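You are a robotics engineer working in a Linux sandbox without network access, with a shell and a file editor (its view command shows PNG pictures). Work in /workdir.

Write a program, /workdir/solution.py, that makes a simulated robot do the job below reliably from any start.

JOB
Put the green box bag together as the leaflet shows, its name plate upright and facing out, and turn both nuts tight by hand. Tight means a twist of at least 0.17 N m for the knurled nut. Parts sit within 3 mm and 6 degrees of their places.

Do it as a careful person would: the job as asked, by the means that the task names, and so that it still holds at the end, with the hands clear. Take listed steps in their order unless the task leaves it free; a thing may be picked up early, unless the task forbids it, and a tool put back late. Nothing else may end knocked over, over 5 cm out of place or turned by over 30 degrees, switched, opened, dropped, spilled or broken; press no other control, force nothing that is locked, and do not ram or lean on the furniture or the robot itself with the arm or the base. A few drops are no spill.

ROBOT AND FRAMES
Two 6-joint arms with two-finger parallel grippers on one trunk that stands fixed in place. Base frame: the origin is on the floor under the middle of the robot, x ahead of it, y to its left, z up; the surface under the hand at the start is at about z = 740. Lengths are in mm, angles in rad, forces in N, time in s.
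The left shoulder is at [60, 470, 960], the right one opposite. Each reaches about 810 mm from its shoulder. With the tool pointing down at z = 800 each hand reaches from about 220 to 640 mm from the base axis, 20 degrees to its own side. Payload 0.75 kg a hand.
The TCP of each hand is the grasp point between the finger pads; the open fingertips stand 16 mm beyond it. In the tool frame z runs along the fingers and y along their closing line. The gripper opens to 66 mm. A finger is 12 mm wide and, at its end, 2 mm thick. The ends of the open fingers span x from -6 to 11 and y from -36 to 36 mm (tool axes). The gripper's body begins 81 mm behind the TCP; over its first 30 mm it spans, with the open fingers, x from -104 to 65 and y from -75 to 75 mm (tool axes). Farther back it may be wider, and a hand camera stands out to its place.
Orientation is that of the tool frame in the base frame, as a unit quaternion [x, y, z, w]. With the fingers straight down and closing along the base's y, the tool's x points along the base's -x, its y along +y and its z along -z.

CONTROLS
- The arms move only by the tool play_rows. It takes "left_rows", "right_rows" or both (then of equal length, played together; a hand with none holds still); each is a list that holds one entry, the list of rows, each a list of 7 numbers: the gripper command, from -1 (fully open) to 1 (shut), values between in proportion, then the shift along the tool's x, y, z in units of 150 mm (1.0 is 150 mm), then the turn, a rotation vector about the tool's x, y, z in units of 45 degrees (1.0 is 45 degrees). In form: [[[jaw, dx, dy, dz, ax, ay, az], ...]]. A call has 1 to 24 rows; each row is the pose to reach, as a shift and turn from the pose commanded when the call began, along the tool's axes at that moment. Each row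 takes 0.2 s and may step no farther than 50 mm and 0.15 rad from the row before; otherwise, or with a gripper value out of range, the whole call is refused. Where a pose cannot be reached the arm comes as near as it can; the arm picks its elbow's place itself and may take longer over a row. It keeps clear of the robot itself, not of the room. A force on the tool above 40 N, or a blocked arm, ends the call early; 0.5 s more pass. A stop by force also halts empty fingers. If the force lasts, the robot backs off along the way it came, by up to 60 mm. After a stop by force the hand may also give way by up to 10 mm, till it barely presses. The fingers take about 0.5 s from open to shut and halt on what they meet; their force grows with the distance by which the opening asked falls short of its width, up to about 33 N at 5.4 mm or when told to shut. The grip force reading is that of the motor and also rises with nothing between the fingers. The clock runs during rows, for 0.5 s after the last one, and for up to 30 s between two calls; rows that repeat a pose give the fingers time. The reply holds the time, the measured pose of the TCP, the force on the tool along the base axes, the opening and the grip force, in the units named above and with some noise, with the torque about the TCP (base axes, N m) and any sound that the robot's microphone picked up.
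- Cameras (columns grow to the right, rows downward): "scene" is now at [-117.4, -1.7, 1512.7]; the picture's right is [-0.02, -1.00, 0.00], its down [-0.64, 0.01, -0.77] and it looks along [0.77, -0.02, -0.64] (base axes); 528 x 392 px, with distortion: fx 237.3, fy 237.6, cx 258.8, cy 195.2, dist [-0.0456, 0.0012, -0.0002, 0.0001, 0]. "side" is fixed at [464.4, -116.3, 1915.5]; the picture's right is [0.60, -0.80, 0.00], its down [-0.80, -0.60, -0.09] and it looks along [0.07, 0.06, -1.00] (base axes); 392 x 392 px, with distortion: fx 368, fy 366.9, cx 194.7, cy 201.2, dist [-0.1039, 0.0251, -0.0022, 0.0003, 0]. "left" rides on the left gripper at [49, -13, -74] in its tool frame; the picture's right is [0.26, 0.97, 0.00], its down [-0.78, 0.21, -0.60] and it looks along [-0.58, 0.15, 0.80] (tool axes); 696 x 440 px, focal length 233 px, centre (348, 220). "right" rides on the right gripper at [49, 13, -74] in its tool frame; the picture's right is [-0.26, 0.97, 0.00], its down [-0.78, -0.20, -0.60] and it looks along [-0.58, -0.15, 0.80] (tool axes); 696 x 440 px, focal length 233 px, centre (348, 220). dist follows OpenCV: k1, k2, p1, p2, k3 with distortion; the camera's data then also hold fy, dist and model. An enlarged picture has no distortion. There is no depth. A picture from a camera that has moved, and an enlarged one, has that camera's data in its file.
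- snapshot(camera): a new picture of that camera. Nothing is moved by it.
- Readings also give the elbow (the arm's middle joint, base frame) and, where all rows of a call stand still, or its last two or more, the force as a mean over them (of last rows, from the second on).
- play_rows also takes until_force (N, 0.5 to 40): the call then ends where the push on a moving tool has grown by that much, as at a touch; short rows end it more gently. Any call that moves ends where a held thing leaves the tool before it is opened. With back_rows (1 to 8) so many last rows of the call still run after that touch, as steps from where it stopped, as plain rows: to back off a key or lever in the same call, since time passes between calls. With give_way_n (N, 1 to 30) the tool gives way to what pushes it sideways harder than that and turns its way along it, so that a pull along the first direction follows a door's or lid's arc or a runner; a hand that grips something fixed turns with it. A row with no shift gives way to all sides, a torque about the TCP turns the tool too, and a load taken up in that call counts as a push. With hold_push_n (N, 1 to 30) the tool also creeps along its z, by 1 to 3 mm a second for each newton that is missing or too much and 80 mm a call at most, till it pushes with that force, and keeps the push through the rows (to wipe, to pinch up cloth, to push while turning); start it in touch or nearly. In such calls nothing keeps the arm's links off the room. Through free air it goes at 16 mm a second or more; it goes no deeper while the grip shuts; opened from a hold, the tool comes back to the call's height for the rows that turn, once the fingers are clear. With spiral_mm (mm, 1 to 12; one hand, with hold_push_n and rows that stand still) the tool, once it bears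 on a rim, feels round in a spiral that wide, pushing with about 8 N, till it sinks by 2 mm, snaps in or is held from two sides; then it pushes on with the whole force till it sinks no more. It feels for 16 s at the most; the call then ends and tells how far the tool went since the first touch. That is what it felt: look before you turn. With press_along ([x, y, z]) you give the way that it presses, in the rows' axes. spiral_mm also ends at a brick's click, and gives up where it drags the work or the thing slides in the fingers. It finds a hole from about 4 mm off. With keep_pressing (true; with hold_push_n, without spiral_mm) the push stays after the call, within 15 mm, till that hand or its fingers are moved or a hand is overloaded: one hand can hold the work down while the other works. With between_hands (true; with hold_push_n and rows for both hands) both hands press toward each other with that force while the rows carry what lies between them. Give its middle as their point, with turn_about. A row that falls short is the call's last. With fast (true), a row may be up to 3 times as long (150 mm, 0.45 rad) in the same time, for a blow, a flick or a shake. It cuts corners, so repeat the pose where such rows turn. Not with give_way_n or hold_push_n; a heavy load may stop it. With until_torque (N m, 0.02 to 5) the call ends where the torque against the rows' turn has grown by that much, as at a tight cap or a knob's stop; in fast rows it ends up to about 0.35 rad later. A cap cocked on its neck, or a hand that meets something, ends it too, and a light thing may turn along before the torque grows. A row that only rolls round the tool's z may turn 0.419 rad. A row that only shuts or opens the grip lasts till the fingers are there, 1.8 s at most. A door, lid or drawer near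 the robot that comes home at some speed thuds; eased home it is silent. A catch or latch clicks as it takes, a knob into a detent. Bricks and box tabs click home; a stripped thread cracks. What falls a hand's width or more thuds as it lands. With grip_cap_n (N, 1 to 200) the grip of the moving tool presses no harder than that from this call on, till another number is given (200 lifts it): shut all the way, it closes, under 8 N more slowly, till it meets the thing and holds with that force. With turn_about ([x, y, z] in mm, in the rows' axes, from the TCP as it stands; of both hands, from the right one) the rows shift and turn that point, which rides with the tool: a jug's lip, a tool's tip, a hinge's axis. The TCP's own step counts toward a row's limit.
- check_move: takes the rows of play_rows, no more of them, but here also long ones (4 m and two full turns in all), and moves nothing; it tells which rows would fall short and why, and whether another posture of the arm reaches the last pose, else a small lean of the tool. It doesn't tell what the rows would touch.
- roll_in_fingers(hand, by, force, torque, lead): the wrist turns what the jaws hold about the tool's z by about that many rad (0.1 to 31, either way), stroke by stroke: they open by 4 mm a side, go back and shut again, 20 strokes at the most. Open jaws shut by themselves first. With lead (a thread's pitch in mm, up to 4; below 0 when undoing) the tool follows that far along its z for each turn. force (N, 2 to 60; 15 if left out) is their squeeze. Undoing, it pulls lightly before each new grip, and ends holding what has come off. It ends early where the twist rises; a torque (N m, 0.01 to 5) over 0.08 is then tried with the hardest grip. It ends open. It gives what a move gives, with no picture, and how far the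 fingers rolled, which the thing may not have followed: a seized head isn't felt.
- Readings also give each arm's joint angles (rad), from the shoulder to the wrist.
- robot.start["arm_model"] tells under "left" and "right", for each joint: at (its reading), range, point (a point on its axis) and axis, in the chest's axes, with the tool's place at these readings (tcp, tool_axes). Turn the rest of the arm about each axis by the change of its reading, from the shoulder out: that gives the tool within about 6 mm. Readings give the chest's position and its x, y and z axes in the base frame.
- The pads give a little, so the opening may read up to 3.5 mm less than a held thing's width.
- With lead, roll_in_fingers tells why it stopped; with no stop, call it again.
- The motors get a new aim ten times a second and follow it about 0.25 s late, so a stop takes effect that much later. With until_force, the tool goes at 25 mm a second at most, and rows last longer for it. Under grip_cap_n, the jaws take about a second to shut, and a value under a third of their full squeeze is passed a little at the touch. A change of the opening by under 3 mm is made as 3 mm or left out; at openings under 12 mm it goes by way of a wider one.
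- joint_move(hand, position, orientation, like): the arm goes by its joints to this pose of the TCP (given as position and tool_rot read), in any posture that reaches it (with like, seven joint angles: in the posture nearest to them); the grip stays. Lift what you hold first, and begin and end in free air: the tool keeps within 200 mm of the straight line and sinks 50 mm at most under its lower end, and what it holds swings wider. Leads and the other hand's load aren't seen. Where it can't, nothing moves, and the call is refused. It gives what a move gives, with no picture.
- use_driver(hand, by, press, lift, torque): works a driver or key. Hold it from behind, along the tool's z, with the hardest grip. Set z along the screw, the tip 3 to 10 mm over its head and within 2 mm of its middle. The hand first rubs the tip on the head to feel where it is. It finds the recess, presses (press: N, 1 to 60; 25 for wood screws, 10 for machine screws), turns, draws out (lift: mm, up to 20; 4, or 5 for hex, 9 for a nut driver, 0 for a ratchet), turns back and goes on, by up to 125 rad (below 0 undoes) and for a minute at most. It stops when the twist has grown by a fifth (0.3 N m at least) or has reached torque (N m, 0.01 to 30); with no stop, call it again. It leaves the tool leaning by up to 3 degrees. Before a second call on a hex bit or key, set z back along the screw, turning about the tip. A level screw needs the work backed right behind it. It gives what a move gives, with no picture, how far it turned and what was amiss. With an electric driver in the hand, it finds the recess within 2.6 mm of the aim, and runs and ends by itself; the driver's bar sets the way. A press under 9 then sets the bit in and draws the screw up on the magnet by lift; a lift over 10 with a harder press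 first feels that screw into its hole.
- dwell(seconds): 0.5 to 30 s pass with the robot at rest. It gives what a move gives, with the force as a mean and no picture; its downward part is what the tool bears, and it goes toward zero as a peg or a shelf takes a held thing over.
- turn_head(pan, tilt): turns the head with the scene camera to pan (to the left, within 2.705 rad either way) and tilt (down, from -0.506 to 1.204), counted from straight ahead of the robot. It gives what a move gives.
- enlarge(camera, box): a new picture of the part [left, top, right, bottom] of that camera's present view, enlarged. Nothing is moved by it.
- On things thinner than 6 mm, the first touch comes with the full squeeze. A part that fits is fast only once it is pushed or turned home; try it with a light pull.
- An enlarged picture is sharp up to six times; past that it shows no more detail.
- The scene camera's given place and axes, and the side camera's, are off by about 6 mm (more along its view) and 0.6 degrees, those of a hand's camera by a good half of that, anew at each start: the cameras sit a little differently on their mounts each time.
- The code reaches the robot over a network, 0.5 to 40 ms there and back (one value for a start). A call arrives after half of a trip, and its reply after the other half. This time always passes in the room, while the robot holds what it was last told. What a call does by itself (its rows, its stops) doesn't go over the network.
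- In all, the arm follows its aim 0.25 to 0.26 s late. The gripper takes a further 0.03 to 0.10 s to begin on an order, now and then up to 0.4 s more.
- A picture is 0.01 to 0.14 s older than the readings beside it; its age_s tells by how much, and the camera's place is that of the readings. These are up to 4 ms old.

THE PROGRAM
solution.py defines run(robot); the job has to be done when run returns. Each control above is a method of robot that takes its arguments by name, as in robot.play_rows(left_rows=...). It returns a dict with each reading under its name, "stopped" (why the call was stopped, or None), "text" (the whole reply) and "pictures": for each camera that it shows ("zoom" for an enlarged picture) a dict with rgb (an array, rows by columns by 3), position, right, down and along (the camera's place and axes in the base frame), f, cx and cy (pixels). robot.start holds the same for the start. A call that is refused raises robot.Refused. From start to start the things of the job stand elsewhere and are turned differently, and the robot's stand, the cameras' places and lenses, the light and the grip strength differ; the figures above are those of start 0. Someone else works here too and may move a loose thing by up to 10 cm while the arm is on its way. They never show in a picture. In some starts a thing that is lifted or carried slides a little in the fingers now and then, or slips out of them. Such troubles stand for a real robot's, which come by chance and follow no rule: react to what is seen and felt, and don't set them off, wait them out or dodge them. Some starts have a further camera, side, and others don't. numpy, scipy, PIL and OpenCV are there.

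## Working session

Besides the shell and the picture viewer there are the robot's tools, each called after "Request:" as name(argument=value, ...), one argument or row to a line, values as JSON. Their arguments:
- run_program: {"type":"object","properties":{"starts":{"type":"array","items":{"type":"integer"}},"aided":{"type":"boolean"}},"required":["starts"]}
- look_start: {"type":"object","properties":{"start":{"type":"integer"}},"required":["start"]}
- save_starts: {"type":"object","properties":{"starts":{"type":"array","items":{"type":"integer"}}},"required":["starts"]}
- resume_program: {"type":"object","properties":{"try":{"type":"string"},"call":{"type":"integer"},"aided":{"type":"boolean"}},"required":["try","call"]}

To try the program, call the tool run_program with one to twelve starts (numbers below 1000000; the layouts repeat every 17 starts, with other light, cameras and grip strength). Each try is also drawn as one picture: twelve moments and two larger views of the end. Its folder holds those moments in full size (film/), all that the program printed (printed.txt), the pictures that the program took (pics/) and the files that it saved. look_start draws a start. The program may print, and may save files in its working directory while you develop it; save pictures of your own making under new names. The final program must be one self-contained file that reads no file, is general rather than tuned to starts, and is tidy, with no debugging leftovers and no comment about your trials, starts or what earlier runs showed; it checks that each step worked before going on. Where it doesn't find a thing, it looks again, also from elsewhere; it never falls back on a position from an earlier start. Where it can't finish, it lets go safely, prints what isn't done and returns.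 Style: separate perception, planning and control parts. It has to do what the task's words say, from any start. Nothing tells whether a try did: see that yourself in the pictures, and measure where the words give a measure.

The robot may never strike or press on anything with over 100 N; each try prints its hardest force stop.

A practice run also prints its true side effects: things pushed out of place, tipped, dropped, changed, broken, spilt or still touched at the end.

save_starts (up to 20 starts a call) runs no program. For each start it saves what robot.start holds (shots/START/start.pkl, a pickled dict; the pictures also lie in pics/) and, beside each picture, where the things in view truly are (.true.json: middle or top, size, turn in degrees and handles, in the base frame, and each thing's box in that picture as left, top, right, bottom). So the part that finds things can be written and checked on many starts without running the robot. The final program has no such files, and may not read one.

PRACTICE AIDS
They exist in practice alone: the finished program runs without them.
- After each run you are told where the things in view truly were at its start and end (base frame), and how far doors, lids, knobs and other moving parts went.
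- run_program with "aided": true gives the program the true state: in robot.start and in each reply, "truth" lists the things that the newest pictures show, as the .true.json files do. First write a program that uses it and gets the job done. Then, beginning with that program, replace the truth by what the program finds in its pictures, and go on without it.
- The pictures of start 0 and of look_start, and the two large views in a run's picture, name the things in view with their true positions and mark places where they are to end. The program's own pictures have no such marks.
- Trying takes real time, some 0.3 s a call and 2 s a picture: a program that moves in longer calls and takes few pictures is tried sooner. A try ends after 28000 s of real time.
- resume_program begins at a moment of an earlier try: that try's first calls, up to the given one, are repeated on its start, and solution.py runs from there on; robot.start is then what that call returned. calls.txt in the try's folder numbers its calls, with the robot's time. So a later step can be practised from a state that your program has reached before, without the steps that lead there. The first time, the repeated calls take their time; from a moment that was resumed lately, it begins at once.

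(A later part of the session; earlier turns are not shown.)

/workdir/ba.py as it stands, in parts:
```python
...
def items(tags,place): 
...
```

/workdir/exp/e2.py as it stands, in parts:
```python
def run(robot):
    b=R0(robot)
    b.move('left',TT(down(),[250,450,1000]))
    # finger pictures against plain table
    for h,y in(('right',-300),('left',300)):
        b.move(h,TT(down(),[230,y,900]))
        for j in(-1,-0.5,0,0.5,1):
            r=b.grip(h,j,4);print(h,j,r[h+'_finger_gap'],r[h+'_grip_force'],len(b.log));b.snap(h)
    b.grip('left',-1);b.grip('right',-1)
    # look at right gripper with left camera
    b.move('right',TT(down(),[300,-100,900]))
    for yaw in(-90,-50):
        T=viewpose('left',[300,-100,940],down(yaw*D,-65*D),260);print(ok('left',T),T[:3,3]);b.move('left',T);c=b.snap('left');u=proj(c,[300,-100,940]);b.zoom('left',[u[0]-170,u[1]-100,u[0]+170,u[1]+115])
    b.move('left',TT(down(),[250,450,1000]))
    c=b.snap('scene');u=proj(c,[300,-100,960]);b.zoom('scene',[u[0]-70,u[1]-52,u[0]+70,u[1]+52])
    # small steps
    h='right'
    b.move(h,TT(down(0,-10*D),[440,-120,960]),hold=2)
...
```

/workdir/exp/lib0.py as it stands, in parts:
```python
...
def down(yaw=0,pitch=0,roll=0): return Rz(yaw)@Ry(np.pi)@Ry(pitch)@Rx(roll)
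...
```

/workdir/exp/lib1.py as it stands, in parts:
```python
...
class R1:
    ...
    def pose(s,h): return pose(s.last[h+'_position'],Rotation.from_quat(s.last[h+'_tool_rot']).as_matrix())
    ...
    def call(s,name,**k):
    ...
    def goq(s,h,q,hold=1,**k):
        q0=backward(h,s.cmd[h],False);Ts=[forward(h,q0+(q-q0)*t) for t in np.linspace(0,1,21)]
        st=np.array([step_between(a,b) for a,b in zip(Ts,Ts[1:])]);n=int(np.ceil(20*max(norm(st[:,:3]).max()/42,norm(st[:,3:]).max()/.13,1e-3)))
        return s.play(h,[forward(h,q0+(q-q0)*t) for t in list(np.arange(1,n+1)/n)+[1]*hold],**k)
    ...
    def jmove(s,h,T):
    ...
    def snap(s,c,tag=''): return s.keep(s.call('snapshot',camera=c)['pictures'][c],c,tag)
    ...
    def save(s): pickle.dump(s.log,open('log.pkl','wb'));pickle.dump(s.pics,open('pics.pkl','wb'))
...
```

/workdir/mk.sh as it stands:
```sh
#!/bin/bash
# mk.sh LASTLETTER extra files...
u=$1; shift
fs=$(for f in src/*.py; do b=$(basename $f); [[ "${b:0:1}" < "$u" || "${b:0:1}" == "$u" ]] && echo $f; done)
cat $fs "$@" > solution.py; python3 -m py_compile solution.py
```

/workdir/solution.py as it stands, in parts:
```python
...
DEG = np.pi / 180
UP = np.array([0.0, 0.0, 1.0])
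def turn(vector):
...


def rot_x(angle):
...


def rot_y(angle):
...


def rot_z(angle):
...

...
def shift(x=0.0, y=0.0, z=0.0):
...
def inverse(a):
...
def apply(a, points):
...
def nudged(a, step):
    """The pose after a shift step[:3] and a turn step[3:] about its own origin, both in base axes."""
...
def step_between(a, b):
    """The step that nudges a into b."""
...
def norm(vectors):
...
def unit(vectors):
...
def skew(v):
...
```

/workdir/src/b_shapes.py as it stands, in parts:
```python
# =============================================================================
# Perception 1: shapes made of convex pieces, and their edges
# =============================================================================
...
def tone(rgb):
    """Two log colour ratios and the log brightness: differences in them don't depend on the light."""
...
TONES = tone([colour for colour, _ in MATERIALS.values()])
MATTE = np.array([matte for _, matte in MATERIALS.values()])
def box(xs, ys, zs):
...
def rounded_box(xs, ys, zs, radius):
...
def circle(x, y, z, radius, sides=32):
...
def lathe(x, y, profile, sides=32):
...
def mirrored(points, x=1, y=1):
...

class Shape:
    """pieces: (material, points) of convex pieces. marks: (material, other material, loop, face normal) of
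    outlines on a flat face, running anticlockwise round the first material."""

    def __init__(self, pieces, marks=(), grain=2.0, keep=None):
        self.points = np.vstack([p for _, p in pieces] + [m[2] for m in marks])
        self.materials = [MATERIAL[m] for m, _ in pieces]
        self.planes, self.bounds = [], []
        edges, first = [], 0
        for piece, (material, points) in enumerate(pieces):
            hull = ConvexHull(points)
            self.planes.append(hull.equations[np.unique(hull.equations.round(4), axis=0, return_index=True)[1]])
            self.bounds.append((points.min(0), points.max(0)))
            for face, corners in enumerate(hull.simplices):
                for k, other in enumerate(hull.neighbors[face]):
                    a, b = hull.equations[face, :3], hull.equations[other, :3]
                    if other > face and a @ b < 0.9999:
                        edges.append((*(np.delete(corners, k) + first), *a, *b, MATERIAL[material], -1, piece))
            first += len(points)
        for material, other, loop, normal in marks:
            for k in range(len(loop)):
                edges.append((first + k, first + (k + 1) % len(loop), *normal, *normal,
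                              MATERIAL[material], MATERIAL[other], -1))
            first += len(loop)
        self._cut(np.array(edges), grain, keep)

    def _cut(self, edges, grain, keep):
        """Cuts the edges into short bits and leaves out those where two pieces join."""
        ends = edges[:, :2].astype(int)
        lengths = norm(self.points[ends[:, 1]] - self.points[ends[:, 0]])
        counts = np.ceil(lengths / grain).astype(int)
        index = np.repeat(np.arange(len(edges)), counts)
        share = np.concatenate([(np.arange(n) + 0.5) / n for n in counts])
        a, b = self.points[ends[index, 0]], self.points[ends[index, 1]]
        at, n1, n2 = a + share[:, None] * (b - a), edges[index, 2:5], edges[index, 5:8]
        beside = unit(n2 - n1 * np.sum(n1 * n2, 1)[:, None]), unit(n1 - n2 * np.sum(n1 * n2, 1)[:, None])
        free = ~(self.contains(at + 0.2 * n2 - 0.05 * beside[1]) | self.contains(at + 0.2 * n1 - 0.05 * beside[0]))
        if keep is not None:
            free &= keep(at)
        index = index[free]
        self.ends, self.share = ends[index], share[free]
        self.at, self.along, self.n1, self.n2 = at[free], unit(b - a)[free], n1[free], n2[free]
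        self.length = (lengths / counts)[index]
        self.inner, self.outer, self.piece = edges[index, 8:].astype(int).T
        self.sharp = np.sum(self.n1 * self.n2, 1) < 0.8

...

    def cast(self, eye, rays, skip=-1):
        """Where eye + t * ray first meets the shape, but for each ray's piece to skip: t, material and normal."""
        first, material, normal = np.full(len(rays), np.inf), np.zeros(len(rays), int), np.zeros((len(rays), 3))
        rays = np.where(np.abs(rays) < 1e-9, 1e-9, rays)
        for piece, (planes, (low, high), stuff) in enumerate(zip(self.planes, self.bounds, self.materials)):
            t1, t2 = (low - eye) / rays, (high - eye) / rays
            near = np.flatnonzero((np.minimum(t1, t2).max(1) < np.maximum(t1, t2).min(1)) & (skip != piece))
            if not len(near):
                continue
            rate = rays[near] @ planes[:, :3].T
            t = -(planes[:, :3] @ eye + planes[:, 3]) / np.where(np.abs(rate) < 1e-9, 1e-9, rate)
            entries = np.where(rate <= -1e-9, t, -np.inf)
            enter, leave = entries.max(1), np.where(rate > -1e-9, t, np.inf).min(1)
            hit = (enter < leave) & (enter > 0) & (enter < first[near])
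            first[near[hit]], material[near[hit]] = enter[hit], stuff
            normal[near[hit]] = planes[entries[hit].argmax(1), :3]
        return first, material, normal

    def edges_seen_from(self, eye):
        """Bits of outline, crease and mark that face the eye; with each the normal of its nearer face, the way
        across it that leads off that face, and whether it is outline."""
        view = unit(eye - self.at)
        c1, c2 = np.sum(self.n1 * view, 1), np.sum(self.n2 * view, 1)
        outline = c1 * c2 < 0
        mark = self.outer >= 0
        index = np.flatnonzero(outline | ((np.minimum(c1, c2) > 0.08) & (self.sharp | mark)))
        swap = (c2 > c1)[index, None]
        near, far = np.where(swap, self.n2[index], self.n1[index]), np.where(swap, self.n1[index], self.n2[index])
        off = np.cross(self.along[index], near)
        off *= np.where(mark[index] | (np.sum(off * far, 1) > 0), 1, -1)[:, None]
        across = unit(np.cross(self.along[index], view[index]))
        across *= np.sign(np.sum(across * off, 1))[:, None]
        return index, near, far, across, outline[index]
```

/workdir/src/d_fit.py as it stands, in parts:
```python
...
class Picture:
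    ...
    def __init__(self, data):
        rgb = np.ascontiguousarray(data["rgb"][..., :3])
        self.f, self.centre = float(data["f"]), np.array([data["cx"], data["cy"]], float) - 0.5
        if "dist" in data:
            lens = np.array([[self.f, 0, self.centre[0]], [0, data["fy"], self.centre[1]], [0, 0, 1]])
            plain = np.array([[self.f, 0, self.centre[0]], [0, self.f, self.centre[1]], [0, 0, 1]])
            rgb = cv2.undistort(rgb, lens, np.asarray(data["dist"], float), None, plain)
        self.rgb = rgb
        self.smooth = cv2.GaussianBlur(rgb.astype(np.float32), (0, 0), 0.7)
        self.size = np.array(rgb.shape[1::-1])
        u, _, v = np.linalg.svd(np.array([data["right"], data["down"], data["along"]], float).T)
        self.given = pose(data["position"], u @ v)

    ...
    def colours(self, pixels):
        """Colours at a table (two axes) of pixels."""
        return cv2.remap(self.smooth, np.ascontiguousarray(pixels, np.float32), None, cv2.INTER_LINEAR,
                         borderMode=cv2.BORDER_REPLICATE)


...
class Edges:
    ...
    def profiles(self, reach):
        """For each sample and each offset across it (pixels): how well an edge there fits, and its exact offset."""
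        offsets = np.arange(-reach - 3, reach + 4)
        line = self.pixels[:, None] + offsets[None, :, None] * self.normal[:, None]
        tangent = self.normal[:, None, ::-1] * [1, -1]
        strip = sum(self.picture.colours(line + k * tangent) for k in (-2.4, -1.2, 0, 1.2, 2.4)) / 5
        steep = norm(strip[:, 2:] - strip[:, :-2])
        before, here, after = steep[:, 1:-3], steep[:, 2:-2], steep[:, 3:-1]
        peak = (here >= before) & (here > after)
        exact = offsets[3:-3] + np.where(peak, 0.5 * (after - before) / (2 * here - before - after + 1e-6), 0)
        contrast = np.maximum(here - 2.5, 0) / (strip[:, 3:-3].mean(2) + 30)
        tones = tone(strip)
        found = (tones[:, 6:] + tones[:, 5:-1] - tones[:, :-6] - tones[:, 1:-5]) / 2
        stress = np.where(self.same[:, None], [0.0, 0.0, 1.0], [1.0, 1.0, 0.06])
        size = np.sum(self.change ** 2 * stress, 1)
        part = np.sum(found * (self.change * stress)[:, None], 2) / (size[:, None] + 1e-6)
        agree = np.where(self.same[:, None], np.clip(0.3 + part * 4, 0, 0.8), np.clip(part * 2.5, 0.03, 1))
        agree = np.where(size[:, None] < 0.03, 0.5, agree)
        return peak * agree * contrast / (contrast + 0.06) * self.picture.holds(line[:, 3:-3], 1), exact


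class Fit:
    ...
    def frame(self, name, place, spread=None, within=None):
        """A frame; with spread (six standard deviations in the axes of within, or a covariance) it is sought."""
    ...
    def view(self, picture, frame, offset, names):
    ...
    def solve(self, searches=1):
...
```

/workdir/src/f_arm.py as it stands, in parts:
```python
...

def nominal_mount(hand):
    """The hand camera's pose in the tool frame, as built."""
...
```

View /workdir/pics/m.png

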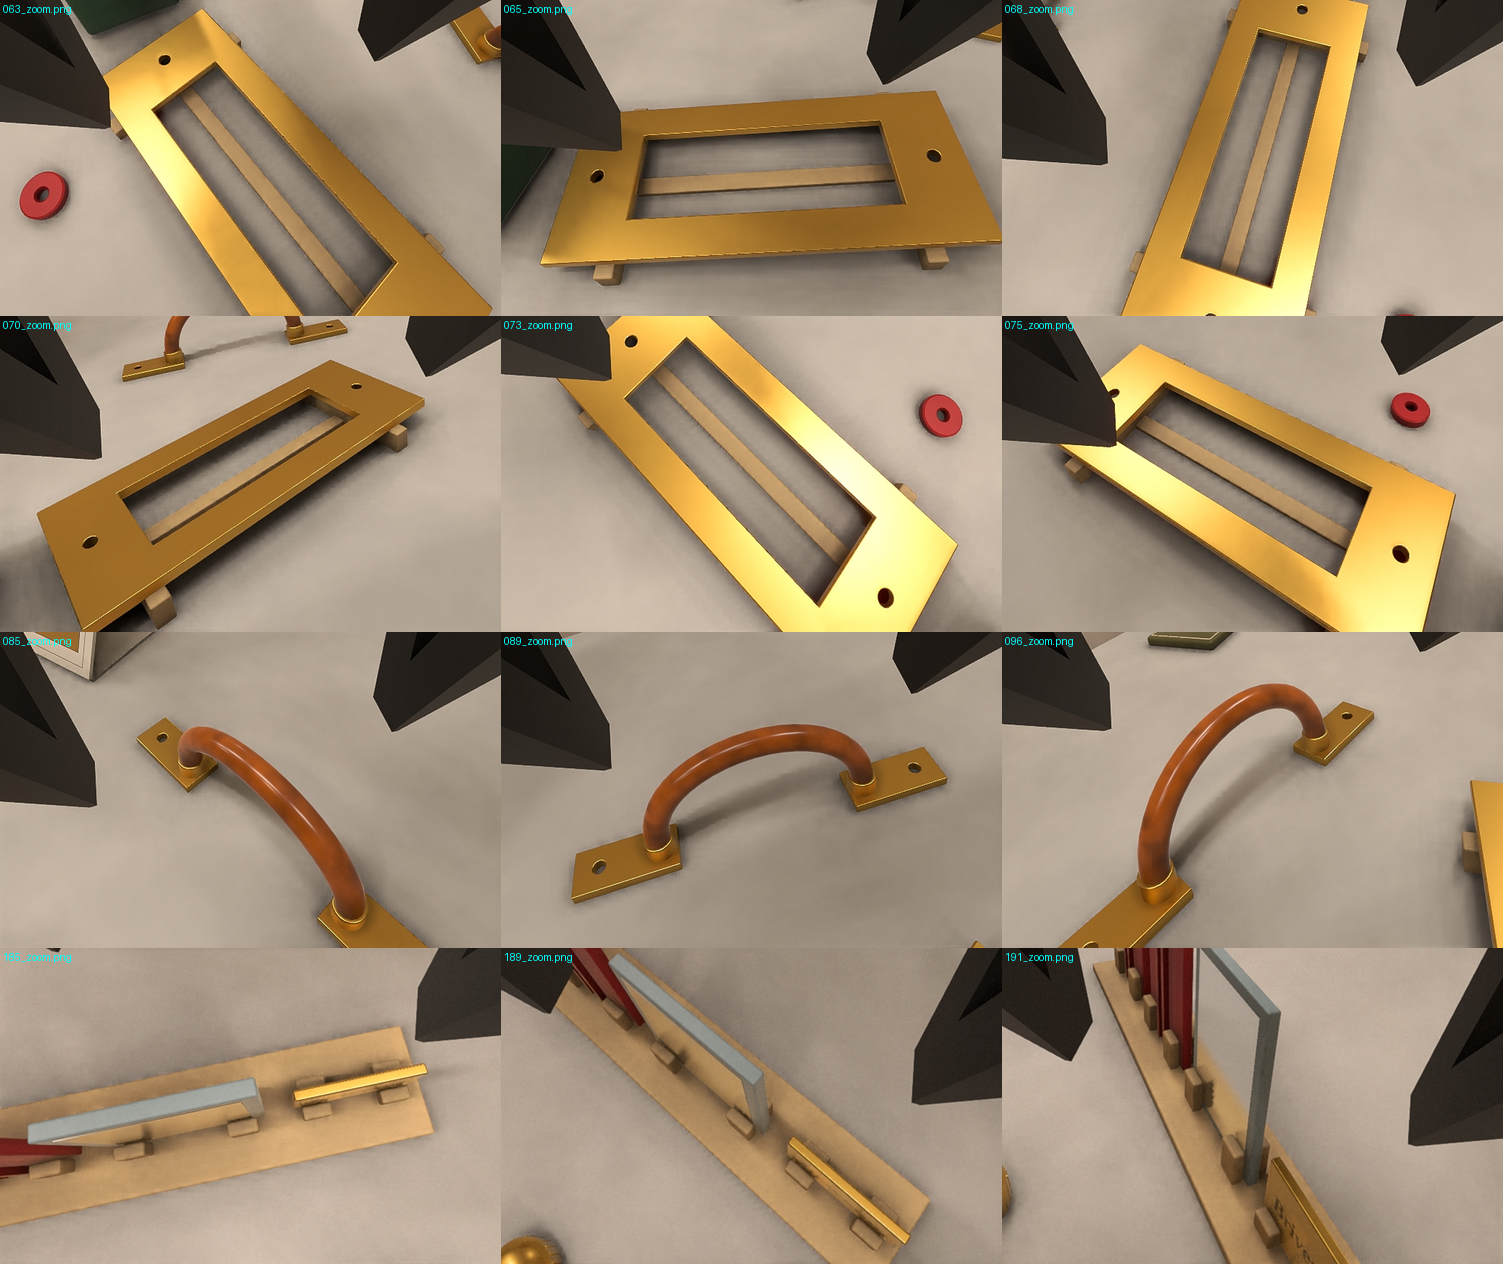

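```bash
cd /workdir && mkdir -p old && cp -r src old/src0 && git init -q . 2>/dev/null; mv src/f_arm.py old/ && mv src/d_fit.py old/ && python3 - <<'E'
s=open('src/b_shapes.py').read()
s=s.replace("# Perception 1: shapes made of convex pieces, and their edges","# Models: shapes made of convex pieces, and their edges")
s=s.replace('''        self.planes, self.bounds = [], []
        edges, first = [], 0''','''        self.low, self.high = self.points.min(0), self.points.max(0)
        self.planes, self.bounds, self.corners = [], [], []
        edges, first = [], 0''')
s=s.replace('''            self.bounds.append((points.min(0), points.max(0)))
''','''            self.bounds.append((points.min(0), points.max(0)))
            self.corners.append(points[hull.vertices])
''')
s=s.replace('''        self._cut(np.array(edges), grain, keep)
''','''        self._cut(np.array(edges), grain)
        self.cloud = self.at[np.unique((self.at / 3.5).round(), axis=0, return_index=True)[1]]
        self.trusted = np.ones(len(self.at), bool) if trust is None else trust(self.at)
''')
s=s.replace("def __init__(self, pieces, marks=(), grain=2.0, keep=None):","def __init__(self, pieces, marks=(), grain=2.0, trust=None):")
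s=s.replace('''outlines on a flat face, running anticlockwise round the first material."""''','''outlines on a flat face, running anticlockwise round the first material. trust tells which points on the
    edges are modelled well enough to measure by."""''')
s=s.replace("def _cut(self, edges, grain, keep):","def _cut(self, edges, grain):")
s=s.replace('''        if keep is not None:
            free &= keep(at)
''','')
s=s.replace('''        self.ends, self.share = ends[index], share[free]
''','')
s=s.replace("index = np.flatnonzero(outline | ((np.minimum(c1, c2) > 0.08) & (self.sharp | mark)))","index = np.flatnonzero((outline | ((np.minimum(c1, c2) > 0.08) & (self.sharp | mark))) & self.trusted)")
s=s.replace('''    def cast(self, eye, rays, skip=-1):''','''    def distance(self, points, within=40.0):
        """How far the nearest of the points is from the shape (a little short of that near its corners)."""
        least = within
        for planes, (low, high) in zip(self.planes, self.bounds):
            near = points[((points > low - least) & (points < high + least)).all(1)]
            if len(near):
                least = min(least, (near @ planes[:, :3].T + planes[:, 3]).max(1).min())
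        return least

    def cast(self, eye, rays, skip=-1):''')
s=s.replace('''        for piece, (planes, (low, high), stuff) in enumerate(zip(self.planes, self.bounds, self.materials)):
            t1, t2 = (low - eye) / rays, (high - eye) / rays
            near = np.flatnonzero((np.minimum(t1, t2).max(1) < np.maximum(t1, t2).min(1)) & (skip != piece))
            if not len(near):
''','''        if not meets_box(eye, rays, self.low, self.high).any():
            return first, material, normal
        for piece, (planes, bounds, stuff) in enumerate(zip(self.planes, self.bounds, self.materials)):
            near = np.flatnonzero(meets_box(eye, rays, *bounds) & (skip != piece))
            if not len(near):
''')
s=s.replace('''class Shape:''','''def meets_box(eye, rays, low, high):
    t1, t2 = (low - eye) / rays, (high - eye) / rays
    return np.maximum(np.minimum(t1, t2).max(1), 0) < np.maximum(t1, t2).min(1)


class Shape:''')
open('src/b_shapes.py','w').write(s)
E
cat > src/c_parts.py <<'E'


# =============================================================================
# Models: the parts. x runs along a part, -y is its front, and the origin is the middle of its underside
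# =============================================================================

TABLE = 740.0
BAG_TOP, STUD_X, STUD_TOP = 105.0, 95.0, 134.0
BOTH = (1, -1)


def rib(inner, outer, ys, bottom, top, tip, taper):
    """One side of a groove; its top slopes away from the groove."""
    return np.vstack([box((inner, outer), ys, (bottom, top - taper)),
                      box((outer + np.sign(inner - outer) * tip, outer), ys, (top,))])


def walls(material, outside, cavity_x, cavity_y, floor):
    """An open box with the given outside, as five convex pieces."""
    ends, sides = outside.copy(), outside.copy()
    ends[:, 0] = np.where(outside[:, 0] < 0, cavity_x, outside[:, 0])
    sides[:, 0] = np.sign(outside[:, 0]) * cavity_x
    sides[:, 1] = np.where(outside[:, 1] < 0, cavity_y, outside[:, 1])
    pieces = [mirrored(ends, x=s) for s in BOTH] + [mirrored(sides, y=s) for s in BOTH]
    return [(material, p) for p in pieces + [box((-cavity_x, cavity_x), (-cavity_y, cavity_y), (0, floor))]]


def stud_holes(z, radius):
    return [("hole", "brass", circle(s * STUD_X, 0, z, radius, 24), UP) for s in BOTH]


def bag_shape():
    pieces = walls("green", rounded_box((-110, 110), (-36, 36), (0, BAG_TOP), 4.9), 79.9, 31, 5)
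    pieces.append(("brass", box((-29, 29), (-44, -36), (66.9, 70.4))))
    for s in BOTH:
        pieces += [("brass", lathe(s * STUD_X, 0, [(2.95, BAG_TOP), (2.95, STUD_TOP - 1), (2, STUD_TOP)], 24)),
                   ("brass", box((s * 25.6, s * 29), (-44, -36), (70.4, 102.7))),
                   ("brass", box((s * 21.6, s * 25.6), (-44, -41.3), (70.4, 99.8)))]
    return Shape(pieces, trust=lambda p: p[:, 2] > 12)


def lining_shape():
    pieces = walls("tan", box((-79.5, 79.5), (-30.5, 30.5), (0, 96)), 76.5, 27.5, 3)
    pieces += [("tan", rib(x + k * 2.9, x + k * 6, (s * 24.5, s * 27.5), 3, 94.6, 1.15, 4.7))
               for x in (33.85, -33.85) for k in BOTH for s in BOTH]
    return Shape(pieces, trust=lambda p: (p[:, 2] > 70) | (np.abs(p[:, 0]) > 79) | (np.abs(p[:, 1]) > 30))


def divider_shape():
    return Shape([("red", box((-27.1, 27.1), (-2.4, 2.4), (0, 90)))]
                 + [("red", rib(k * 3, k * 6.2, (s * 2.4, s * 5.6), 0, 90, 1.1, 4.3)) for k in BOTH for s in BOTH])


def mirror_shape():
    glass = np.array([(-26.2, -2.45, 4.7), (26.2, -2.45, 4.7), (26.2, -2.45, 83.3), (-26.2, -2.45, 83.3)])
    return Shape([("steel", box((-30.9, 30.9), (-2.45, 2.45), (0, 88)))],
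                 [("glass", "steel", mirrored(glass, s, s), (0, -s, 0)) for s in BOTH])


def plate_shape():
    return Shape([("brass", box((-25, 25), (-1.75, 1.75), (0, 32)))], grain=1)


def rim_shape():
    return Shape([("brass", box((s * 72.5, s * 112), (-44, 44), (0, 6))) for s in BOTH]
                 + [("brass", box((-72.5, 72.5), (s * 25.05, s * 44), (0, 6))) for s in BOTH], stud_holes(6, 3.9))


def handle_shape():
    b = np.arange(16) * np.pi / 8
    rings = [np.c_[(63.2 + 6.84 * np.cos(b)) * np.cos(a), 6.84 * np.sin(b), 3.3 + (62.8 + 6.84 * np.cos(b)) * np.sin(a)]
             for a in np.linspace(0, np.pi, 17)[1:-1]]
    return Shape([("brass", box((s * 51.2, s * 109), (-12.9, 12.9), (0, 5.5))) for s in BOTH]
                 + [("brass", lathe(s * 62.7, 0, [(8.2, 5.5), (8.2, 15)], 16)) for s in BOTH]
                 + [("amber", np.vstack(pair)) for pair in zip(rings, rings[1:])], stud_holes(5.5, 3.8),
                 trust=lambda p: (p[:, 2] > 20) | ((p[:, 2] < 6) & (np.hypot(np.abs(p[:, 0]) - 62.7, p[:, 1]) > 9)))


def washer_shape():
    return Shape([("red", lathe(0, 0, [(11.5, 0), (12.5, 1), (12.5, 7), (11.5, 8)], 48))],
                 [("red", "red", circle(0, 0, 8, 4.2, 24), UP)], grain=1)


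def nut_shape():
    dome = [(12.3 * np.cos(a), 12.2 + 10.5 * np.sin(a)) for a in np.linspace(0.15, 1.45, 9)]
    return Shape([("brass", lathe(0, 0, [(12.5, 0), (12.5, 12)] + dome, 48))], grain=1)


HOLDER_SLOTS = {"divider 1": -101.0, "divider 2": -34.0, "mirror": 38.0, "plate": 106.0}


def holder_shape():
    clips = [("tan", box((x + k * apart - 5, x + k * apart + 5), (s * 3, s * 9), (6, top)))
             for x, apart, top in zip(HOLDER_SLOTS.values(), (17, 17, 20, 15), (24, 24, 24, 16))
             for k in BOTH for s in BOTH]
    return Shape([("tan", box((-135, 135), (-22, 22), (0, 6)))] + clips, trust=lambda p: np.abs(p[:, 1]) > 10)


def rest_shape():
    return Shape([("tan", box((s * 74, s * 86), (-50, 50), (0, 14))) for s in BOTH]
                 + [("tan", box((-74, 74), (-6, 6), (0, 4)))])


class Pinch:
    """Two opposite faces to hold a part by. point lies between the pads, which close along across and come in
    along inward; steady: good enough to fit the part with."""

    def __init__(self, point, across, width, inward=(0, 0, -1), cost=0.0, steady=True):
        y, z = np.asarray(across, float), np.asarray(inward, float)
        self.frame = pose(point, np.c_[np.cross(y, z), y, z])
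        self.width, self.cost, self.steady = width, cost, steady


class Kind:
    """A kind of part. alike: the poses in which it looks and fits the same. tumbles: the other ways it may lie."""

    def __init__(self, shape, pinches=(), alike=(np.eye(4),), tumbles=(), is_round=False):
        self.shape, self.pinches, self.alike, self.is_round = shape, pinches, alike, is_round
        self.rests = [shift(z=-(shape.points @ axes[2]).min()) @ pose(axes=axes) for axes in (np.eye(3), *tumbles)]


def half_turn(axis, z=0.0):
    return shift(z=z) @ pose(axes=turn(np.pi * np.asarray(axis))) @ shift(z=-z)


def round_pinches(z):
    return [Pinch((0, 0, z), rot_z(a) @ Y, 25) for a in np.arange(12) * 15 * DEG]


def edge_pinches(z, width):
    return [Pinch((0, 0, z), X, width, cost=4)]


X, Y = np.eye(3)[:2]
REVERSIBLE = (np.eye(4), half_turn(UP))
FALLEN = (rot_x(90 * DEG), rot_x(-90 * DEG))
KINDS = {
    "bag": Kind(bag_shape(), [Pinch((s * STUD_X, 0, 92), X, 30) for s in BOTH]),
    "lining": Kind(lining_shape(), [Pinch((0, 0, 86), Y, 61)]
                   + [Pinch((s * 78, 0, 78), X, 3, cost=2, steady=False) for s in BOTH]
                   + [Pinch((0, s * 29, 78), Y, 3, cost=1, steady=False) for s in BOTH], REVERSIBLE, FALLEN),
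    "divider": Kind(divider_shape(), [Pinch((s * 16.5, 0, 82), Y, 4.8) for s in BOTH] + edge_pinches(80, 54.2),
                    REVERSIBLE, FALLEN[:1]),
    "mirror": Kind(mirror_shape(), [Pinch((0, 0, 78), Y, 4.9)] + edge_pinches(78, 61.8), REVERSIBLE, FALLEN[:1]),
    "plate": Kind(plate_shape(), [Pinch((0, 0, 27), Y, 3.5)] + edge_pinches(26, 50), tumbles=FALLEN),
    "rim": Kind(rim_shape(), [Pinch((0, s * 34.5, 5.5), Y, 19) for s in BOTH]
                + [Pinch((s * 92.2, 0, 5.5), X, 39.5, cost=2, steady=False) for s in BOTH], REVERSIBLE),
    "handle": Kind(handle_shape(), [Pinch((0, 0, 67), rot_x(a * DEG) @ Y, 13.7, rot_x(a * DEG) @ -UP,
                                          (a / 15) ** 2, a == 0) for a in range(-45, 46, 5)], REVERSIBLE),
    "washer": Kind(washer_shape(), round_pinches(6.5), is_round=True),
    "nut": Kind(nut_shape(), round_pinches(7.5), is_round=True),
    "holder": Kind(holder_shape()),
    "rest": Kind(rest_shape()),
}

# Where each part sits in the bag, in the leaflet's order.
SEATS = {
    "lining": shift(z=5),
    "divider 1": pose((-33.85, 0, 8), rot_z(90 * DEG)), "divider 2": pose((33.85, 0, 8), rot_z(90 * DEG)),
    "mirror": shift(z=8), "plate": shift(0, -38.6, 70.4), "rim": shift(z=105), "handle": shift(z=111),
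    "washer 1": shift(-STUD_X, 0, 116.5), "washer 2": shift(STUD_X, 0, 116.5),
    "nut 1": shift(-STUD_X, 0, 124.5), "nut 2": shift(STUD_X, 0, 124.5),
}
THINGS = ("bag", "holder", "rest", *SEATS)


def kind_of(name):
    return KINDS[name.split()[0]]
E
cat > src/d_robot.py <<'E'


# =============================================================================
# Models: the robot
# =============================================================================

HANDS = ("left", "right")
SIDE = {"left": 1, "right": -1}
SHOULDER = {hand: np.array([60.0, 470.0 * side, 960.0]) for hand, side in SIDE.items()}
UPPER_ARM, FOREARM, TOOL_LENGTH = np.array([59.55, 0.0, 300.0]), 300.0, 199.8
JOINT_LOW = np.array([-3.0, -1.75, 0.40, -2.6, 0.35, -2.95])
JOINT_HIGH = np.array([3.0, 1.15, 3.00, 2.6, 2.15, 2.95])
WIDEST = 66.0
PAD = np.array([3.5, 0.0, 11.0])

FINGER_TIP = np.vstack([box((-1.44, 8.45), (0, 1.47), (15.9,)), box((-21.2, 19.95), (5.38, 25.26), (-40,))])
FINGER_ROOT = np.vstack([FINGER_TIP[4:], box((-24, 29), (7, 32), (-56, -81))])
FINGERS = [Shape([("black", mirrored(p, y=s)) for p in (FINGER_TIP, FINGER_ROOT)], grain=4) for s in BOTH]
OPEN_FINGERS = Shape([("black", mirrored(FINGER_TIP + Y * WIDEST / 2, y=s)) for s in BOTH],
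                     grain=1, trust=lambda p: p[:, 2] > -30)
HAND_BODY = Shape([("black", box((-40, 65), (-75, 75), (-111, -81))), ("black", box((-104, -40), (-75, 75), (-135, -81))),
                   ("black", box((30, 78), (-38, 38), (-111, -62))), ("black", box((-55, 45), (-42, 42), (-235, -111)))],
                  grain=8)
LINK = Shape([("black", box((-32, 32), (-38, 38), (0, 300)))], grain=10)
BASE_PLATE = Shape([("black", box((-150, 180), (-700, 700), (TABLE, 833)))], grain=8)


def other(hand):
    return "left" if hand == "right" else "right"


def links(hand, q):
    """The frames of the six joints (each before its link), their axes, and the tool's pose."""
    frames, axes, now = [], [], pose(SHOULDER[hand])
    offsets = (0, 0, 0), UPPER_ARM, (0, 0, FOREARM), (0, 0, 0), (0, 0, 0), (0, 0, TOOL_LENGTH)
    for angle, rolls, offset in zip(q, (1, 0, 0, 1, 0, 1), offsets):
        axis = np.array([0.0, 1 - rolls, -SIDE[hand] * rolls])
        now = now @ pose(axes=turn(axis * angle))
        frames.append(now)
        axes.append(now[:3, :3] @ axis)
        now = now @ pose(offset)
    return np.array(frames), np.array(axes), now


def forward(hand, q):
    return links(hand, q)[2]


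def jacobian(hand, q, point=None):
    """How a point riding on the tool (the TCP if none) shifts and turns with the joints."""
    frames, axes, tool = links(hand, q)
    return np.vstack([np.cross(axes, (tool[:3, 3] if point is None else point) - frames[:, :3, 3]).T, axes.T])


def weight_on_joints(hand, q):
    """Roughly the torque (N m) of the arm's own weight on each joint."""
    frames, axes, tool = links(hand, q)
    at = frames[:, :3, 3]
    masses = (1, 0.3 * at[1] + 0.7 * at[2], 0.8), (2, (at[2] + at[3]) / 2, 0.75), (5, (at[4] + tool[:3, 3]) / 2, 0.9)
    return sum(np.sum(axes * np.cross(place - at, -0.0098 * mass * UP), 1) * (np.arange(6) <= last)
               for last, place, mass in masses)


def backward(hand, tool):
    """Joint angles for a pose, with the elbow up and the wrist bent down."""
    spin = -SIDE[hand]
    wrist = tool[:3, 3] - TOOL_LENGTH * tool[:3, 2] - SHOULDER[hand]
    upper, crook = norm(UPPER_ARM), np.arctan2(UPPER_ARM[0], UPPER_ARM[2])
    bend = np.arccos(np.clip((wrist @ wrist - upper ** 2 - FOREARM ** 2) / (2 * upper * FOREARM), -1, 0.998))
    waist = np.arctan2(wrist[1], wrist[0])
    lift = (np.arctan2(np.hypot(*wrist[:2]), wrist[2]) - crook
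            - np.arctan2(FOREARM * np.sin(bend), upper + FOREARM * np.cos(bend)))
    m = (rot_z(waist) @ rot_y(lift + bend + crook)).T @ tool[:3, :3]
    return np.array([spin * waist, lift, bend + crook, spin * np.arctan2(m[1, 2], m[0, 2]),
                     np.arccos(np.clip(m[2, 2], -1, 1)), spin * np.arctan2(m[2, 1], -m[2, 0])])


def room_in_joints(q):
    """How far the nearest joint is from the end of its easy range; below zero the pose is out of reach."""
    return np.minimum(q - JOINT_LOW, JOINT_HIGH - q).min()


def pointing_down(yaw=0.0, lean=0.0):
    """Tool axes with the camera facing along yaw, and the wrist leaning back to the camera's side."""
    return rot_z(yaw) @ rot_y(np.pi - lean)


def camera_mount(hand):
    """The hand camera's pose in the tool frame, as built."""
    side = SIDE[hand]
    axes = np.array([[0.256 * side, 0.967, 0], [-0.776, 0.2055 * side, -0.596], [-0.576, 0.153 * side, 0.803]]).T
    return pose((48.3, -12.75 * side, -73.8), Rotation.from_matrix(axes).as_matrix())


def finger_bodies(tool, gap):
    return [(finger, tool @ shift(y=s * gap / 2)) for finger, s in zip(FINGERS, BOTH)]


def arm_bodies(hand, q, tool):
    frames = links(hand, q)[0]
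    return [(HAND_BODY, tool), (LINK, frames[2]), (LINK, frames[1] @ pose(axes=rot_y(11 * DEG)))]
E
cat > src/e_edges.py <<'E'


# =============================================================================
# Perception: the edges of a known shape in a picture
# =============================================================================

class Picture:
    """A picture without distortion, from the named camera."""

    def __init__(self, camera, data):
        rgb = np.ascontiguousarray(data["rgb"][..., :3])
        self.camera = camera + " camera"
        self.f, self.centre = float(data["f"]), np.array([data["cx"], data["cy"]], float) - 0.5
        if "dist" in data:
            lens = np.array([[self.f, 0, self.centre[0]], [0, data["fy"], self.centre[1]], [0, 0, 1]])
            plain = np.array([[self.f, 0, self.centre[0]], [0, self.f, self.centre[1]], [0, 0, 1]])
            rgb = cv2.undistort(rgb, lens, np.asarray(data["dist"], float), None, plain)
        self.smooth = cv2.GaussianBlur(rgb.astype(np.float32), (0, 0), 0.7)
        self.size = np.array(rgb.shape[1::-1])
        axes = np.array([data["right"], data["down"], data["along"]], float).T
        self.given = pose(data["position"], Rotation.from_matrix(axes).as_matrix())

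    def pixels(self, eye, points):
        local = apply(inverse(eye), points)
        return self.centre + self.f * local[..., :2] / np.maximum(local[..., 2:], 1.0)

    def holds(self, pixels, margin=3):
        return ((pixels > margin) & (pixels < self.size - 1 - margin)).all(-1)

    def colours(self, pixels):
        """Colours at a table (two axes) of pixels."""
        return cv2.remap(self.smooth, np.ascontiguousarray(pixels, np.float32), None, cv2.INTER_LINEAR,
                         borderMode=cv2.BORDER_REPLICATE)


def cast(bodies, origin, rays, skip=-1):
    """First hits of rays on (shape, pose) bodies, skipping pieces of the first: t, material and normal."""
    first, material, normal = np.full(len(rays), np.inf), np.zeros(len(rays), int), np.zeros((len(rays), 3))
    for shape, place in bodies:
        t, m, n = shape.cast(apply(inverse(place), origin), rays @ place[:3, :3], skip)
        nearer, skip = t < first, -1
        first[nearer], material[nearer], normal[nearer] = t[nearer], m[nearer], n[nearer] @ place[:3, :3].T
    return first, material, normal


class Edges:
    """Sample points on those edges of the first body that a picture should show, with the change of tone across
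    each, and how far each moves across itself (pixels) as the body shifts and turns."""

    def __init__(self, picture, eye, bodies, most=350):
        shape, place = bodies[0]
        origin, axes = eye[:3, 3], place[:3, :3]
        index, near, far, across, outline = shape.edges_seen_from(apply(inverse(place), origin))
        points = apply(place, shape.at[index])
        depth = (points - origin) @ eye[:3, 2]
        span = shape.length[index] * norm(np.cross(shape.along[index] @ axes.T, unit(points - origin)))
        span *= picture.f / np.maximum(depth, 1) * (picture.holds(picture.pixels(eye, points)) & (depth > 25))
        spacing = max(3.0, span.sum() / (2.5 * most))
        pick = np.flatnonzero(np.diff(np.floor(np.cumsum(span) / spacing), prepend=0) > 0)
        index, points, depth, outline = index[pick], points[pick], depth[pick], outline[pick]
        near, far, across = near[pick] @ axes.T, far[pick] @ axes.T, across[pick] @ axes.T
        aside = across * (1.5 * depth / picture.f)[:, None]
        rays = np.vstack([points + aside, points, points - aside]) - origin
        t, material, normal = cast(bodies, origin, rays, np.tile(shape.piece[index], 3))
        hidden_by = (1 - t.reshape(3, -1)) * norm(points - origin)
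        seen = (hidden_by[1] < 0.6) & (hidden_by.max(0) < 1.0 + 6 * norm(aside))
        inner = shape.inner[index]
        outer = np.where(outline, material[:len(index)], np.where(shape.outer[index] >= 0, shape.outer[index], inner))
        change = TONES[outer] - TONES[inner]
        shading = 0.5 * (np.where(outline, normal[:len(index), 2], far[:, 2]) - near[:, 2])
        change[:, 2] = np.where(inner == outer, shading * MATTE[inner], change[:, 2])
        self.picture, self.points, self.change = picture, points[seen], change[seen]
        self.same, self.scale = (inner == outer)[seen], picture.f / depth[seen]
        self.pixels = picture.pixels(eye, self.points)
        tangent = unit(picture.pixels(eye, self.points + 0.1 * shape.along[index[seen]] @ axes.T) - self.pixels)
        self.normal = tangent[:, ::-1] * [1, -1]
        outward = picture.pixels(eye, self.points + 0.1 * across[seen]) - self.pixels
        self.normal *= np.sign(np.sum(self.normal * outward, 1))[:, None]
        flat = (self.pixels - picture.centre) / picture.f
        slope = (np.c_[self.normal, -np.sum(self.normal * flat, 1)] * self.scale[:, None]) @ eye[:3, :3].T
        self.rows = np.c_[slope, np.cross(self.points - place[:3, 3], slope)]

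    def __len__(self):
        return len(self.points)

    def doubt(self, covariance):
        """How unsure (pixels) the place of each sample is."""
        return np.sqrt(np.sum(self.rows @ covariance * self.rows, 1))

    def profiles(self, reach):
        """For each sample and each offset across it (pixels): how well an edge there fits, and its exact offset."""
        offsets = np.arange(-reach - 3, reach + 4)
        line = self.pixels[:, None] + offsets[None, :, None] * self.normal[:, None]
        tangent = self.normal[:, None, ::-1] * [1, -1]
        strip = sum(self.picture.colours(line + k * tangent) for k in (-2.4, -1.2, 0, 1.2, 2.4)) / 5
        steep = norm(strip[:, 2:] - strip[:, :-2])
        before, here, after = steep[:, 1:-3], steep[:, 2:-2], steep[:, 3:-1]
        peak = (here >= before) & (here > after)
        exact = offsets[3:-3] + peak * 0.5 * (after - before) / (np.abs(2 * here - before - after) + 1e-6)
        contrast = np.maximum(here - 2.5, 0) / (strip[:, 3:-3].mean(2) + 30)
        tones = tone(strip)
        found = (tones[:, 6:] + tones[:, 5:-1] - tones[:, :-6] - tones[:, 1:-5]) / 2
        stress = np.where(self.same[:, None], [0.0, 0.0, 1.0], [1.0, 1.0, 0.06])
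        size = np.sum(self.change ** 2 * stress, 1)
        part = np.sum(found * (self.change * stress)[:, None], 2) / (size[:, None] + 1e-6)
        agree = np.where(self.same[:, None], np.clip(0.3 + part * 4, 0, 0.8), np.clip(part * 2.5, 0.03, 1))
        agree = np.where(size[:, None] < 0.03, 0.5, agree)
        return peak * agree * contrast / (contrast + 0.06) * self.picture.holds(line[:, 3:-3], 1), exact

    def search(self, covariance, pull):
        """The step that best puts the samples on edges, out of those that the covariance and the pull toward the
        expected pose allow; by rounds of random trials that close in."""
        information = np.linalg.inv(covariance)
        reach = int(np.clip(3.5 * self.doubt(covariance).max(), 8, 130))
        scores = self.profiles(reach)[0].astype(np.float32)
        rng, mean, first_cell = np.random.default_rng(0), np.zeros(6), np.arange(len(self)) * scores.shape[1]
        covariance = covariance * 2
        for _ in range(9):
            blur = np.clip(0.25 * np.median(self.doubt(covariance)), 1.0, 8.0)
            soft = scores.copy()
            for k in range(1, min(int(2.5 * blur), reach) + 1):
                fade = np.float32(np.exp(-0.5 * (k / blur) ** 2))
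                soft[:, k:] = np.maximum(soft[:, k:], fade * scores[:, :-k])
                soft[:, :-k] = np.maximum(soft[:, :-k], fade * scores[:, k:])
            soft[:, [0, -1]] = 0
            trials = rng.multivariate_normal(mean, covariance, 1500, method="eigh", check_valid="ignore")
            trials[0] = mean
            cells = np.clip(trials @ self.rows.T + reach + 0.5, 0, 2 * reach).astype(int)
            merit = 150 * soft.ravel()[cells + first_cell].mean(1)
            merit += trials @ pull - 0.5 * np.sum(trials @ information * trials, 1)
            best = trials[np.argsort(-merit)[:40]]
            mean = best[:15].mean(0)
            covariance = 0.9 * (best - mean).T @ (best - mean) / len(best) + 0.1 * covariance
        return mean

    def refine(self, covariance, pull, width):
        """Least squares on the edges within a width (pixels) of the samples: the step, what the edges tell about
        the pose (information), and the share of the samples that lie on an edge."""
        scores, exact = self.profiles(int(3 * width) + 3)
        noise = np.hypot(0.4, 0.12 * self.scale)
        window, step = np.hypot(width, noise)[:, None], np.zeros(6)
        for _ in range(6):
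            chance = scores * np.exp(-0.5 * ((exact - (self.rows @ step)[:, None]) / window) ** 2)
            target = np.sum(chance ** 3 * exact, 1) / (np.sum(chance ** 3, 1) + 1e-12)
            weight = chance.max(1) / (6 * noise ** 2)
            told = self.rows.T @ (self.rows * weight[:, None])
            step = np.linalg.solve(np.linalg.inv(covariance) + told, pull + self.rows.T @ (weight * target))
        return step, told, np.average(chance.max(1) > 0.15, weights=np.where(self.same, 0.3, 1.0))
E
cat > src/f_world.py <<'E'


# =============================================================================
# Perception: where everything is, and how surely
# =============================================================================

def spread(across, up, tilt, yaw):
    """Six standard deviations of a pose, from mm and degrees."""
    return np.array([across, across, up, tilt * DEG, tilt * DEG, yaw * DEG])


def lever(offset):
    """Carries a step over to a point that lies this far from the one it was told for."""
    result = np.eye(6)
    result[:3, 3:] = -skew(offset)
    return result


def in_axes(place):
    return np.kron(np.eye(2), place[:3, :3])


class World:
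    """A Kalman filter over a tree of frames. Hands ride on arms whose errors are learnt as it goes, cameras on
    hands, and things stand on the table (None), ride on a hand or sit in the bag."""

    ARM_ERRORS = np.r_[[0.025] * 6, 5, 5, 5, 0.001, 0.0015, 0.004, 0.004]  # joint zeros, base shift, sag
    TOOL_WOBBLE = spread(0.35, 0.35, 0.12, 0.1)
    PICTURE_ERROR = spread(0.1, 0.15, 0.12, 0.08)

    def __init__(self, scene_camera):
        frames = (*HANDS, "left camera", "right camera", "scene camera", *THINGS)
        arm = len(self.ARM_ERRORS)
        self.arm_slot = {hand: slice(k * arm, (k + 1) * arm) for k, hand in enumerate(HANDS)}
        self.slot = {name: slice(2 * arm + 6 * k, 2 * arm + 6 * k + 6) for k, name in enumerate(frames)}
        self.covariance = np.diag(np.r_[self.ARM_ERRORS, self.ARM_ERRORS, np.zeros(6 * len(frames))] ** 2)
        self.errors = {hand: np.zeros(arm) for hand in HANDS}
        self.parent, self.local, self.joints, self.gap = {}, {}, {}, {}
        self.put("scene camera", scene_camera, spread(6, 6, 0.6, 0.6))
        for hand in HANDS:
            self.put(hand, np.eye(4), self.TOOL_WOBBLE)
            self.put(hand + " camera", camera_mount(hand), spread(2.8, 2.8, 0.3, 0.3), hand)

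    # --- the tree -------------------------------------------------------------------------------------------

    def put(self, name, local, doubt, parent=None):
        """Starts afresh with a frame."""
        slot = self.slot[name]
        self.parent[name], self.local[name] = parent, local
        self.covariance[slot, :] = self.covariance[:, slot] = 0
        self.covariance[slot, slot] = np.diag(doubt ** 2)

    def forget(self, name):
        self.local.pop(name, None)

    def things(self):
        return [name for name in THINGS if name in self.local]

    def riding_on(self, frame):
        """The things that move with a frame."""
        own = [name for name in self.things() if self.parent[name] == frame]
        return own + [name for child in own for name in self.riding_on(child)]

    def _true_joints(self, hand, q):
        errors = self.errors[hand]
        return q + errors[:6] + np.r_[0, errors[9:], 0] * weight_on_joints(hand, q)

    def _base(self, name):
        """The pose of what a frame rides on."""
        if name in HANDS:
            return pose(self.errors[name][6:9]) @ forward(name, self._true_joints(name, self.joints[name]))
        return np.eye(4) if self.parent[name] is None else self.place(self.parent[name])

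    def place(self, name):
        return self._base(name) @ self.local[name]

    def relative(self, frame, name):
        return inverse(self.place(frame)) @ self.place(name)

    def joints_for(self, hand, tool):
        """What the joints read when the tool is truly at this pose."""
        true = backward(hand, pose(-self.errors[hand][6:9]) @ tool @ inverse(self.local[hand]))
        return 2 * true - self._true_joints(hand, true)

    def tool_at(self, hand, q):
        return pose(self.errors[hand][6:9]) @ forward(hand, self._true_joints(hand, q)) @ self.local[hand]

    def _slope(self, name, point):
        """How a point riding on a frame shifts and turns with the filter's state."""
        rows = np.zeros((6, len(self.covariance)))
        while name is not None:
            rows[:, self.slot[name]] = lever(point - self.place(name)[:3, 3]) @ in_axes(self._base(name))
            if name in HANDS:
                q = self.joints[name]
                joints = jacobian(name, self._true_joints(name, q), point)
                rows[:, self.arm_slot[name]] = np.c_[joints, np.eye(6, 3), (joints * weight_on_joints(name, q))[:, 1:5]]
            name = self.parent[name]
        return rows

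    def _relative_slope(self, frame, name):
        origin = self.place(name)[:3, 3]
        return self._slope(name, origin) - self._slope(frame, origin)

    def doubt(self, frame, name):
        """The covariance of a thing's pose as against a frame, in base axes."""
        rows = self._relative_slope(frame, name)
        return rows @ self.covariance @ rows.T

    def attach(self, name, parent):
        """From now on the thing moves with another frame."""
        place, rows = self.place(name), self._relative_slope(parent, name)
        self.parent[name] = parent
        base = self._base(name)
        self.local[name] = inverse(base) @ place
        change = np.eye(len(self.covariance))
        change[self.slot[name]] = in_axes(base).T @ rows
        self.covariance = change @ self.covariance @ change.T

    def shake(self, name, doubt, about=None):
        """A thing may have moved by about this much, in the axes and round the origin of a pose (else its own)."""
        place = self.place(name)
        about = place if about is None else about
        rows = in_axes(self._base(name)).T @ lever(place[:3, 3] - about[:3, 3]) @ in_axes(about)
        self.covariance[self.slot[name], self.slot[name]] += rows * doubt ** 2 @ rows.T

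    def _move(self, state):
        self.errors = {hand: self.errors[hand] + state[self.arm_slot[hand]] for hand in HANDS}
        self.local = {name: nudged(local, state[self.slot[name]]) for name, local in self.local.items()}

    def know(self, name, frame, place, doubt):
        """Takes in that a thing is at a place, within a doubt in that place's axes, as against a frame."""
        axes = in_axes(place).T
        rows = axes @ self._relative_slope(frame, name)
        gain = self.covariance @ rows.T @ np.linalg.inv(rows @ self.covariance @ rows.T + np.diag(doubt ** 2))
        self._move(gain @ axes @ step_between(self.place(name), place))
        self.covariance -= gain @ rows @ self.covariance

    def read(self, hand, q, gap):
        """New readings. What the arm's model leaves unexplained changes as the arm moves."""
        keep = np.exp(-norm(q - self.joints.get(hand, q)) / 0.6)
        slot = self.slot[hand]
        self.joints[hand], self.gap[hand] = q, gap
        self.local[hand] = nudged(np.eye(4), keep * step_between(np.eye(4), self.local[hand]))
        self.covariance[slot, :] *= keep
        self.covariance[:, slot] *= keep
        self.covariance[slot, slot] += np.diag((1 - keep ** 2) * self.TOOL_WOBBLE ** 2)

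    def snapshot(self):
        return dict(self.errors), dict(self.local), dict(self.parent), self.covariance.copy()

    def restore(self, saved):
        self.errors, self.local, self.parent = (dict(part) for part in saved[:3])
        self.covariance = saved[3].copy()

    # --- measuring ------------------------------------------------------------------------------------------

    def bodies(self, names):
        return [(kind_of(name).shape, self.place(name)) for name in names]

    def in_the_way(self, camera, name):
        """All that may hide a thing from a camera, or lie behind it."""
        bodies = self.bodies([thing for thing in self.things() if thing != name]) + [(BASE_PLATE, np.eye(4))]
        for hand in HANDS:
            tool = self.place(hand)
            if name != hand:
                bodies += finger_bodies(tool, self.gap[hand])
            if camera != hand + " camera":
                bodies += arm_bodies(hand, self.joints[hand], tool)
        return bodies

    def edges(self, picture, name, extra=np.zeros(6)):
        shape = OPEN_FINGERS if name in HANDS else kind_of(name).shape
        bodies = [(shape, nudged(self.place(name), extra))] + self.in_the_way(picture.camera, name)
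        return Edges(picture, self.place(picture.camera), bodies)

    def measure(self, picture, name, enough=0.55):
        """Fits a thing (or a hand's open fingers) to a picture, and keeps the result if enough of its edges are
        there. Returns that share, or None if too little of the thing is in view."""
        saved, rows = self.snapshot(), self._relative_slope(picture.camera, name)
        prior = rows @ self.covariance @ rows.T + np.diag(self.PICTURE_ERROR ** 2)
        information, step = np.linalg.inv(prior), np.zeros(6)
        gain = self.covariance @ rows.T @ information
        edges = self.edges(picture, name)
        if len(edges) < 25:
            return None
        doubt = np.median(edges.doubt(prior))
        for width in [None] * (int(doubt > 0.8) + int(doubt > 8)) + [2.5, 1.5, 1.0]:
            if width is None:
                step = step + edges.search(prior, -information @ step)
            else:
                change, told, share = edges.refine(prior, -information @ step, width)
                step = step + change
            self.restore(saved)
            self._move(gain @ step)
            edges = self.edges(picture, name, step - rows @ gain @ step)
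            if len(edges) < 15:
                share = 0.0
                break
        if share < enough:
            self.restore(saved)
            return share
        rows = self._relative_slope(picture.camera, name)
        prior = rows @ self.covariance @ rows.T + np.diag(self.PICTURE_ERROR ** 2)
        gain = self.covariance @ rows.T @ np.linalg.inv(prior)
        self.covariance -= gain @ (prior - np.linalg.inv(np.linalg.inv(prior) + told)) @ gain.T
        self.covariance = (self.covariance + self.covariance.T) / 2
        return share
E
cat > exp/e6.py <<'E'
def run(robot):
    b=R1(robot)
    for h in HANDS: b.jmove(h,pose([200,SIDE[h]*620,1050],pointing_down(SIDE[h]*0.3)))
    b.call('turn_head',pan=0.0,tilt=0.8)
    p=b.snap('scene','full');P=Picture('scene',p);E=P.given
    def zoom(pts,tag,most=6):
        u=P.pixels(E,pts)+.5;c=(u.min(0)+u.max(0))/2;w=max((np.ptp(u,axis=0)/P.size).max(),1/most)*P.size
        lo=np.clip(c-w/2,0,P.size-w);b.zoom('scene',[*lo,*(lo+w)],tag)
    zoom(box((210,760),(-10,560),(740,840)),'L');zoom(box((210,760),(-560,10),(740,840)),'R')
    b.save()
E
sed -i 's/backward(h,s.cmd\[h\],False)/backward(h,s.cmd[h])/; s/nominal_mount/camera_mount/g' exp/lib1.py; ./mk.sh f exp/lib1.py exp/e6.py; time python3 solution.py
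```

```text
real	0m0.527s
user	0m0.625s
sys	0m0.089s
```

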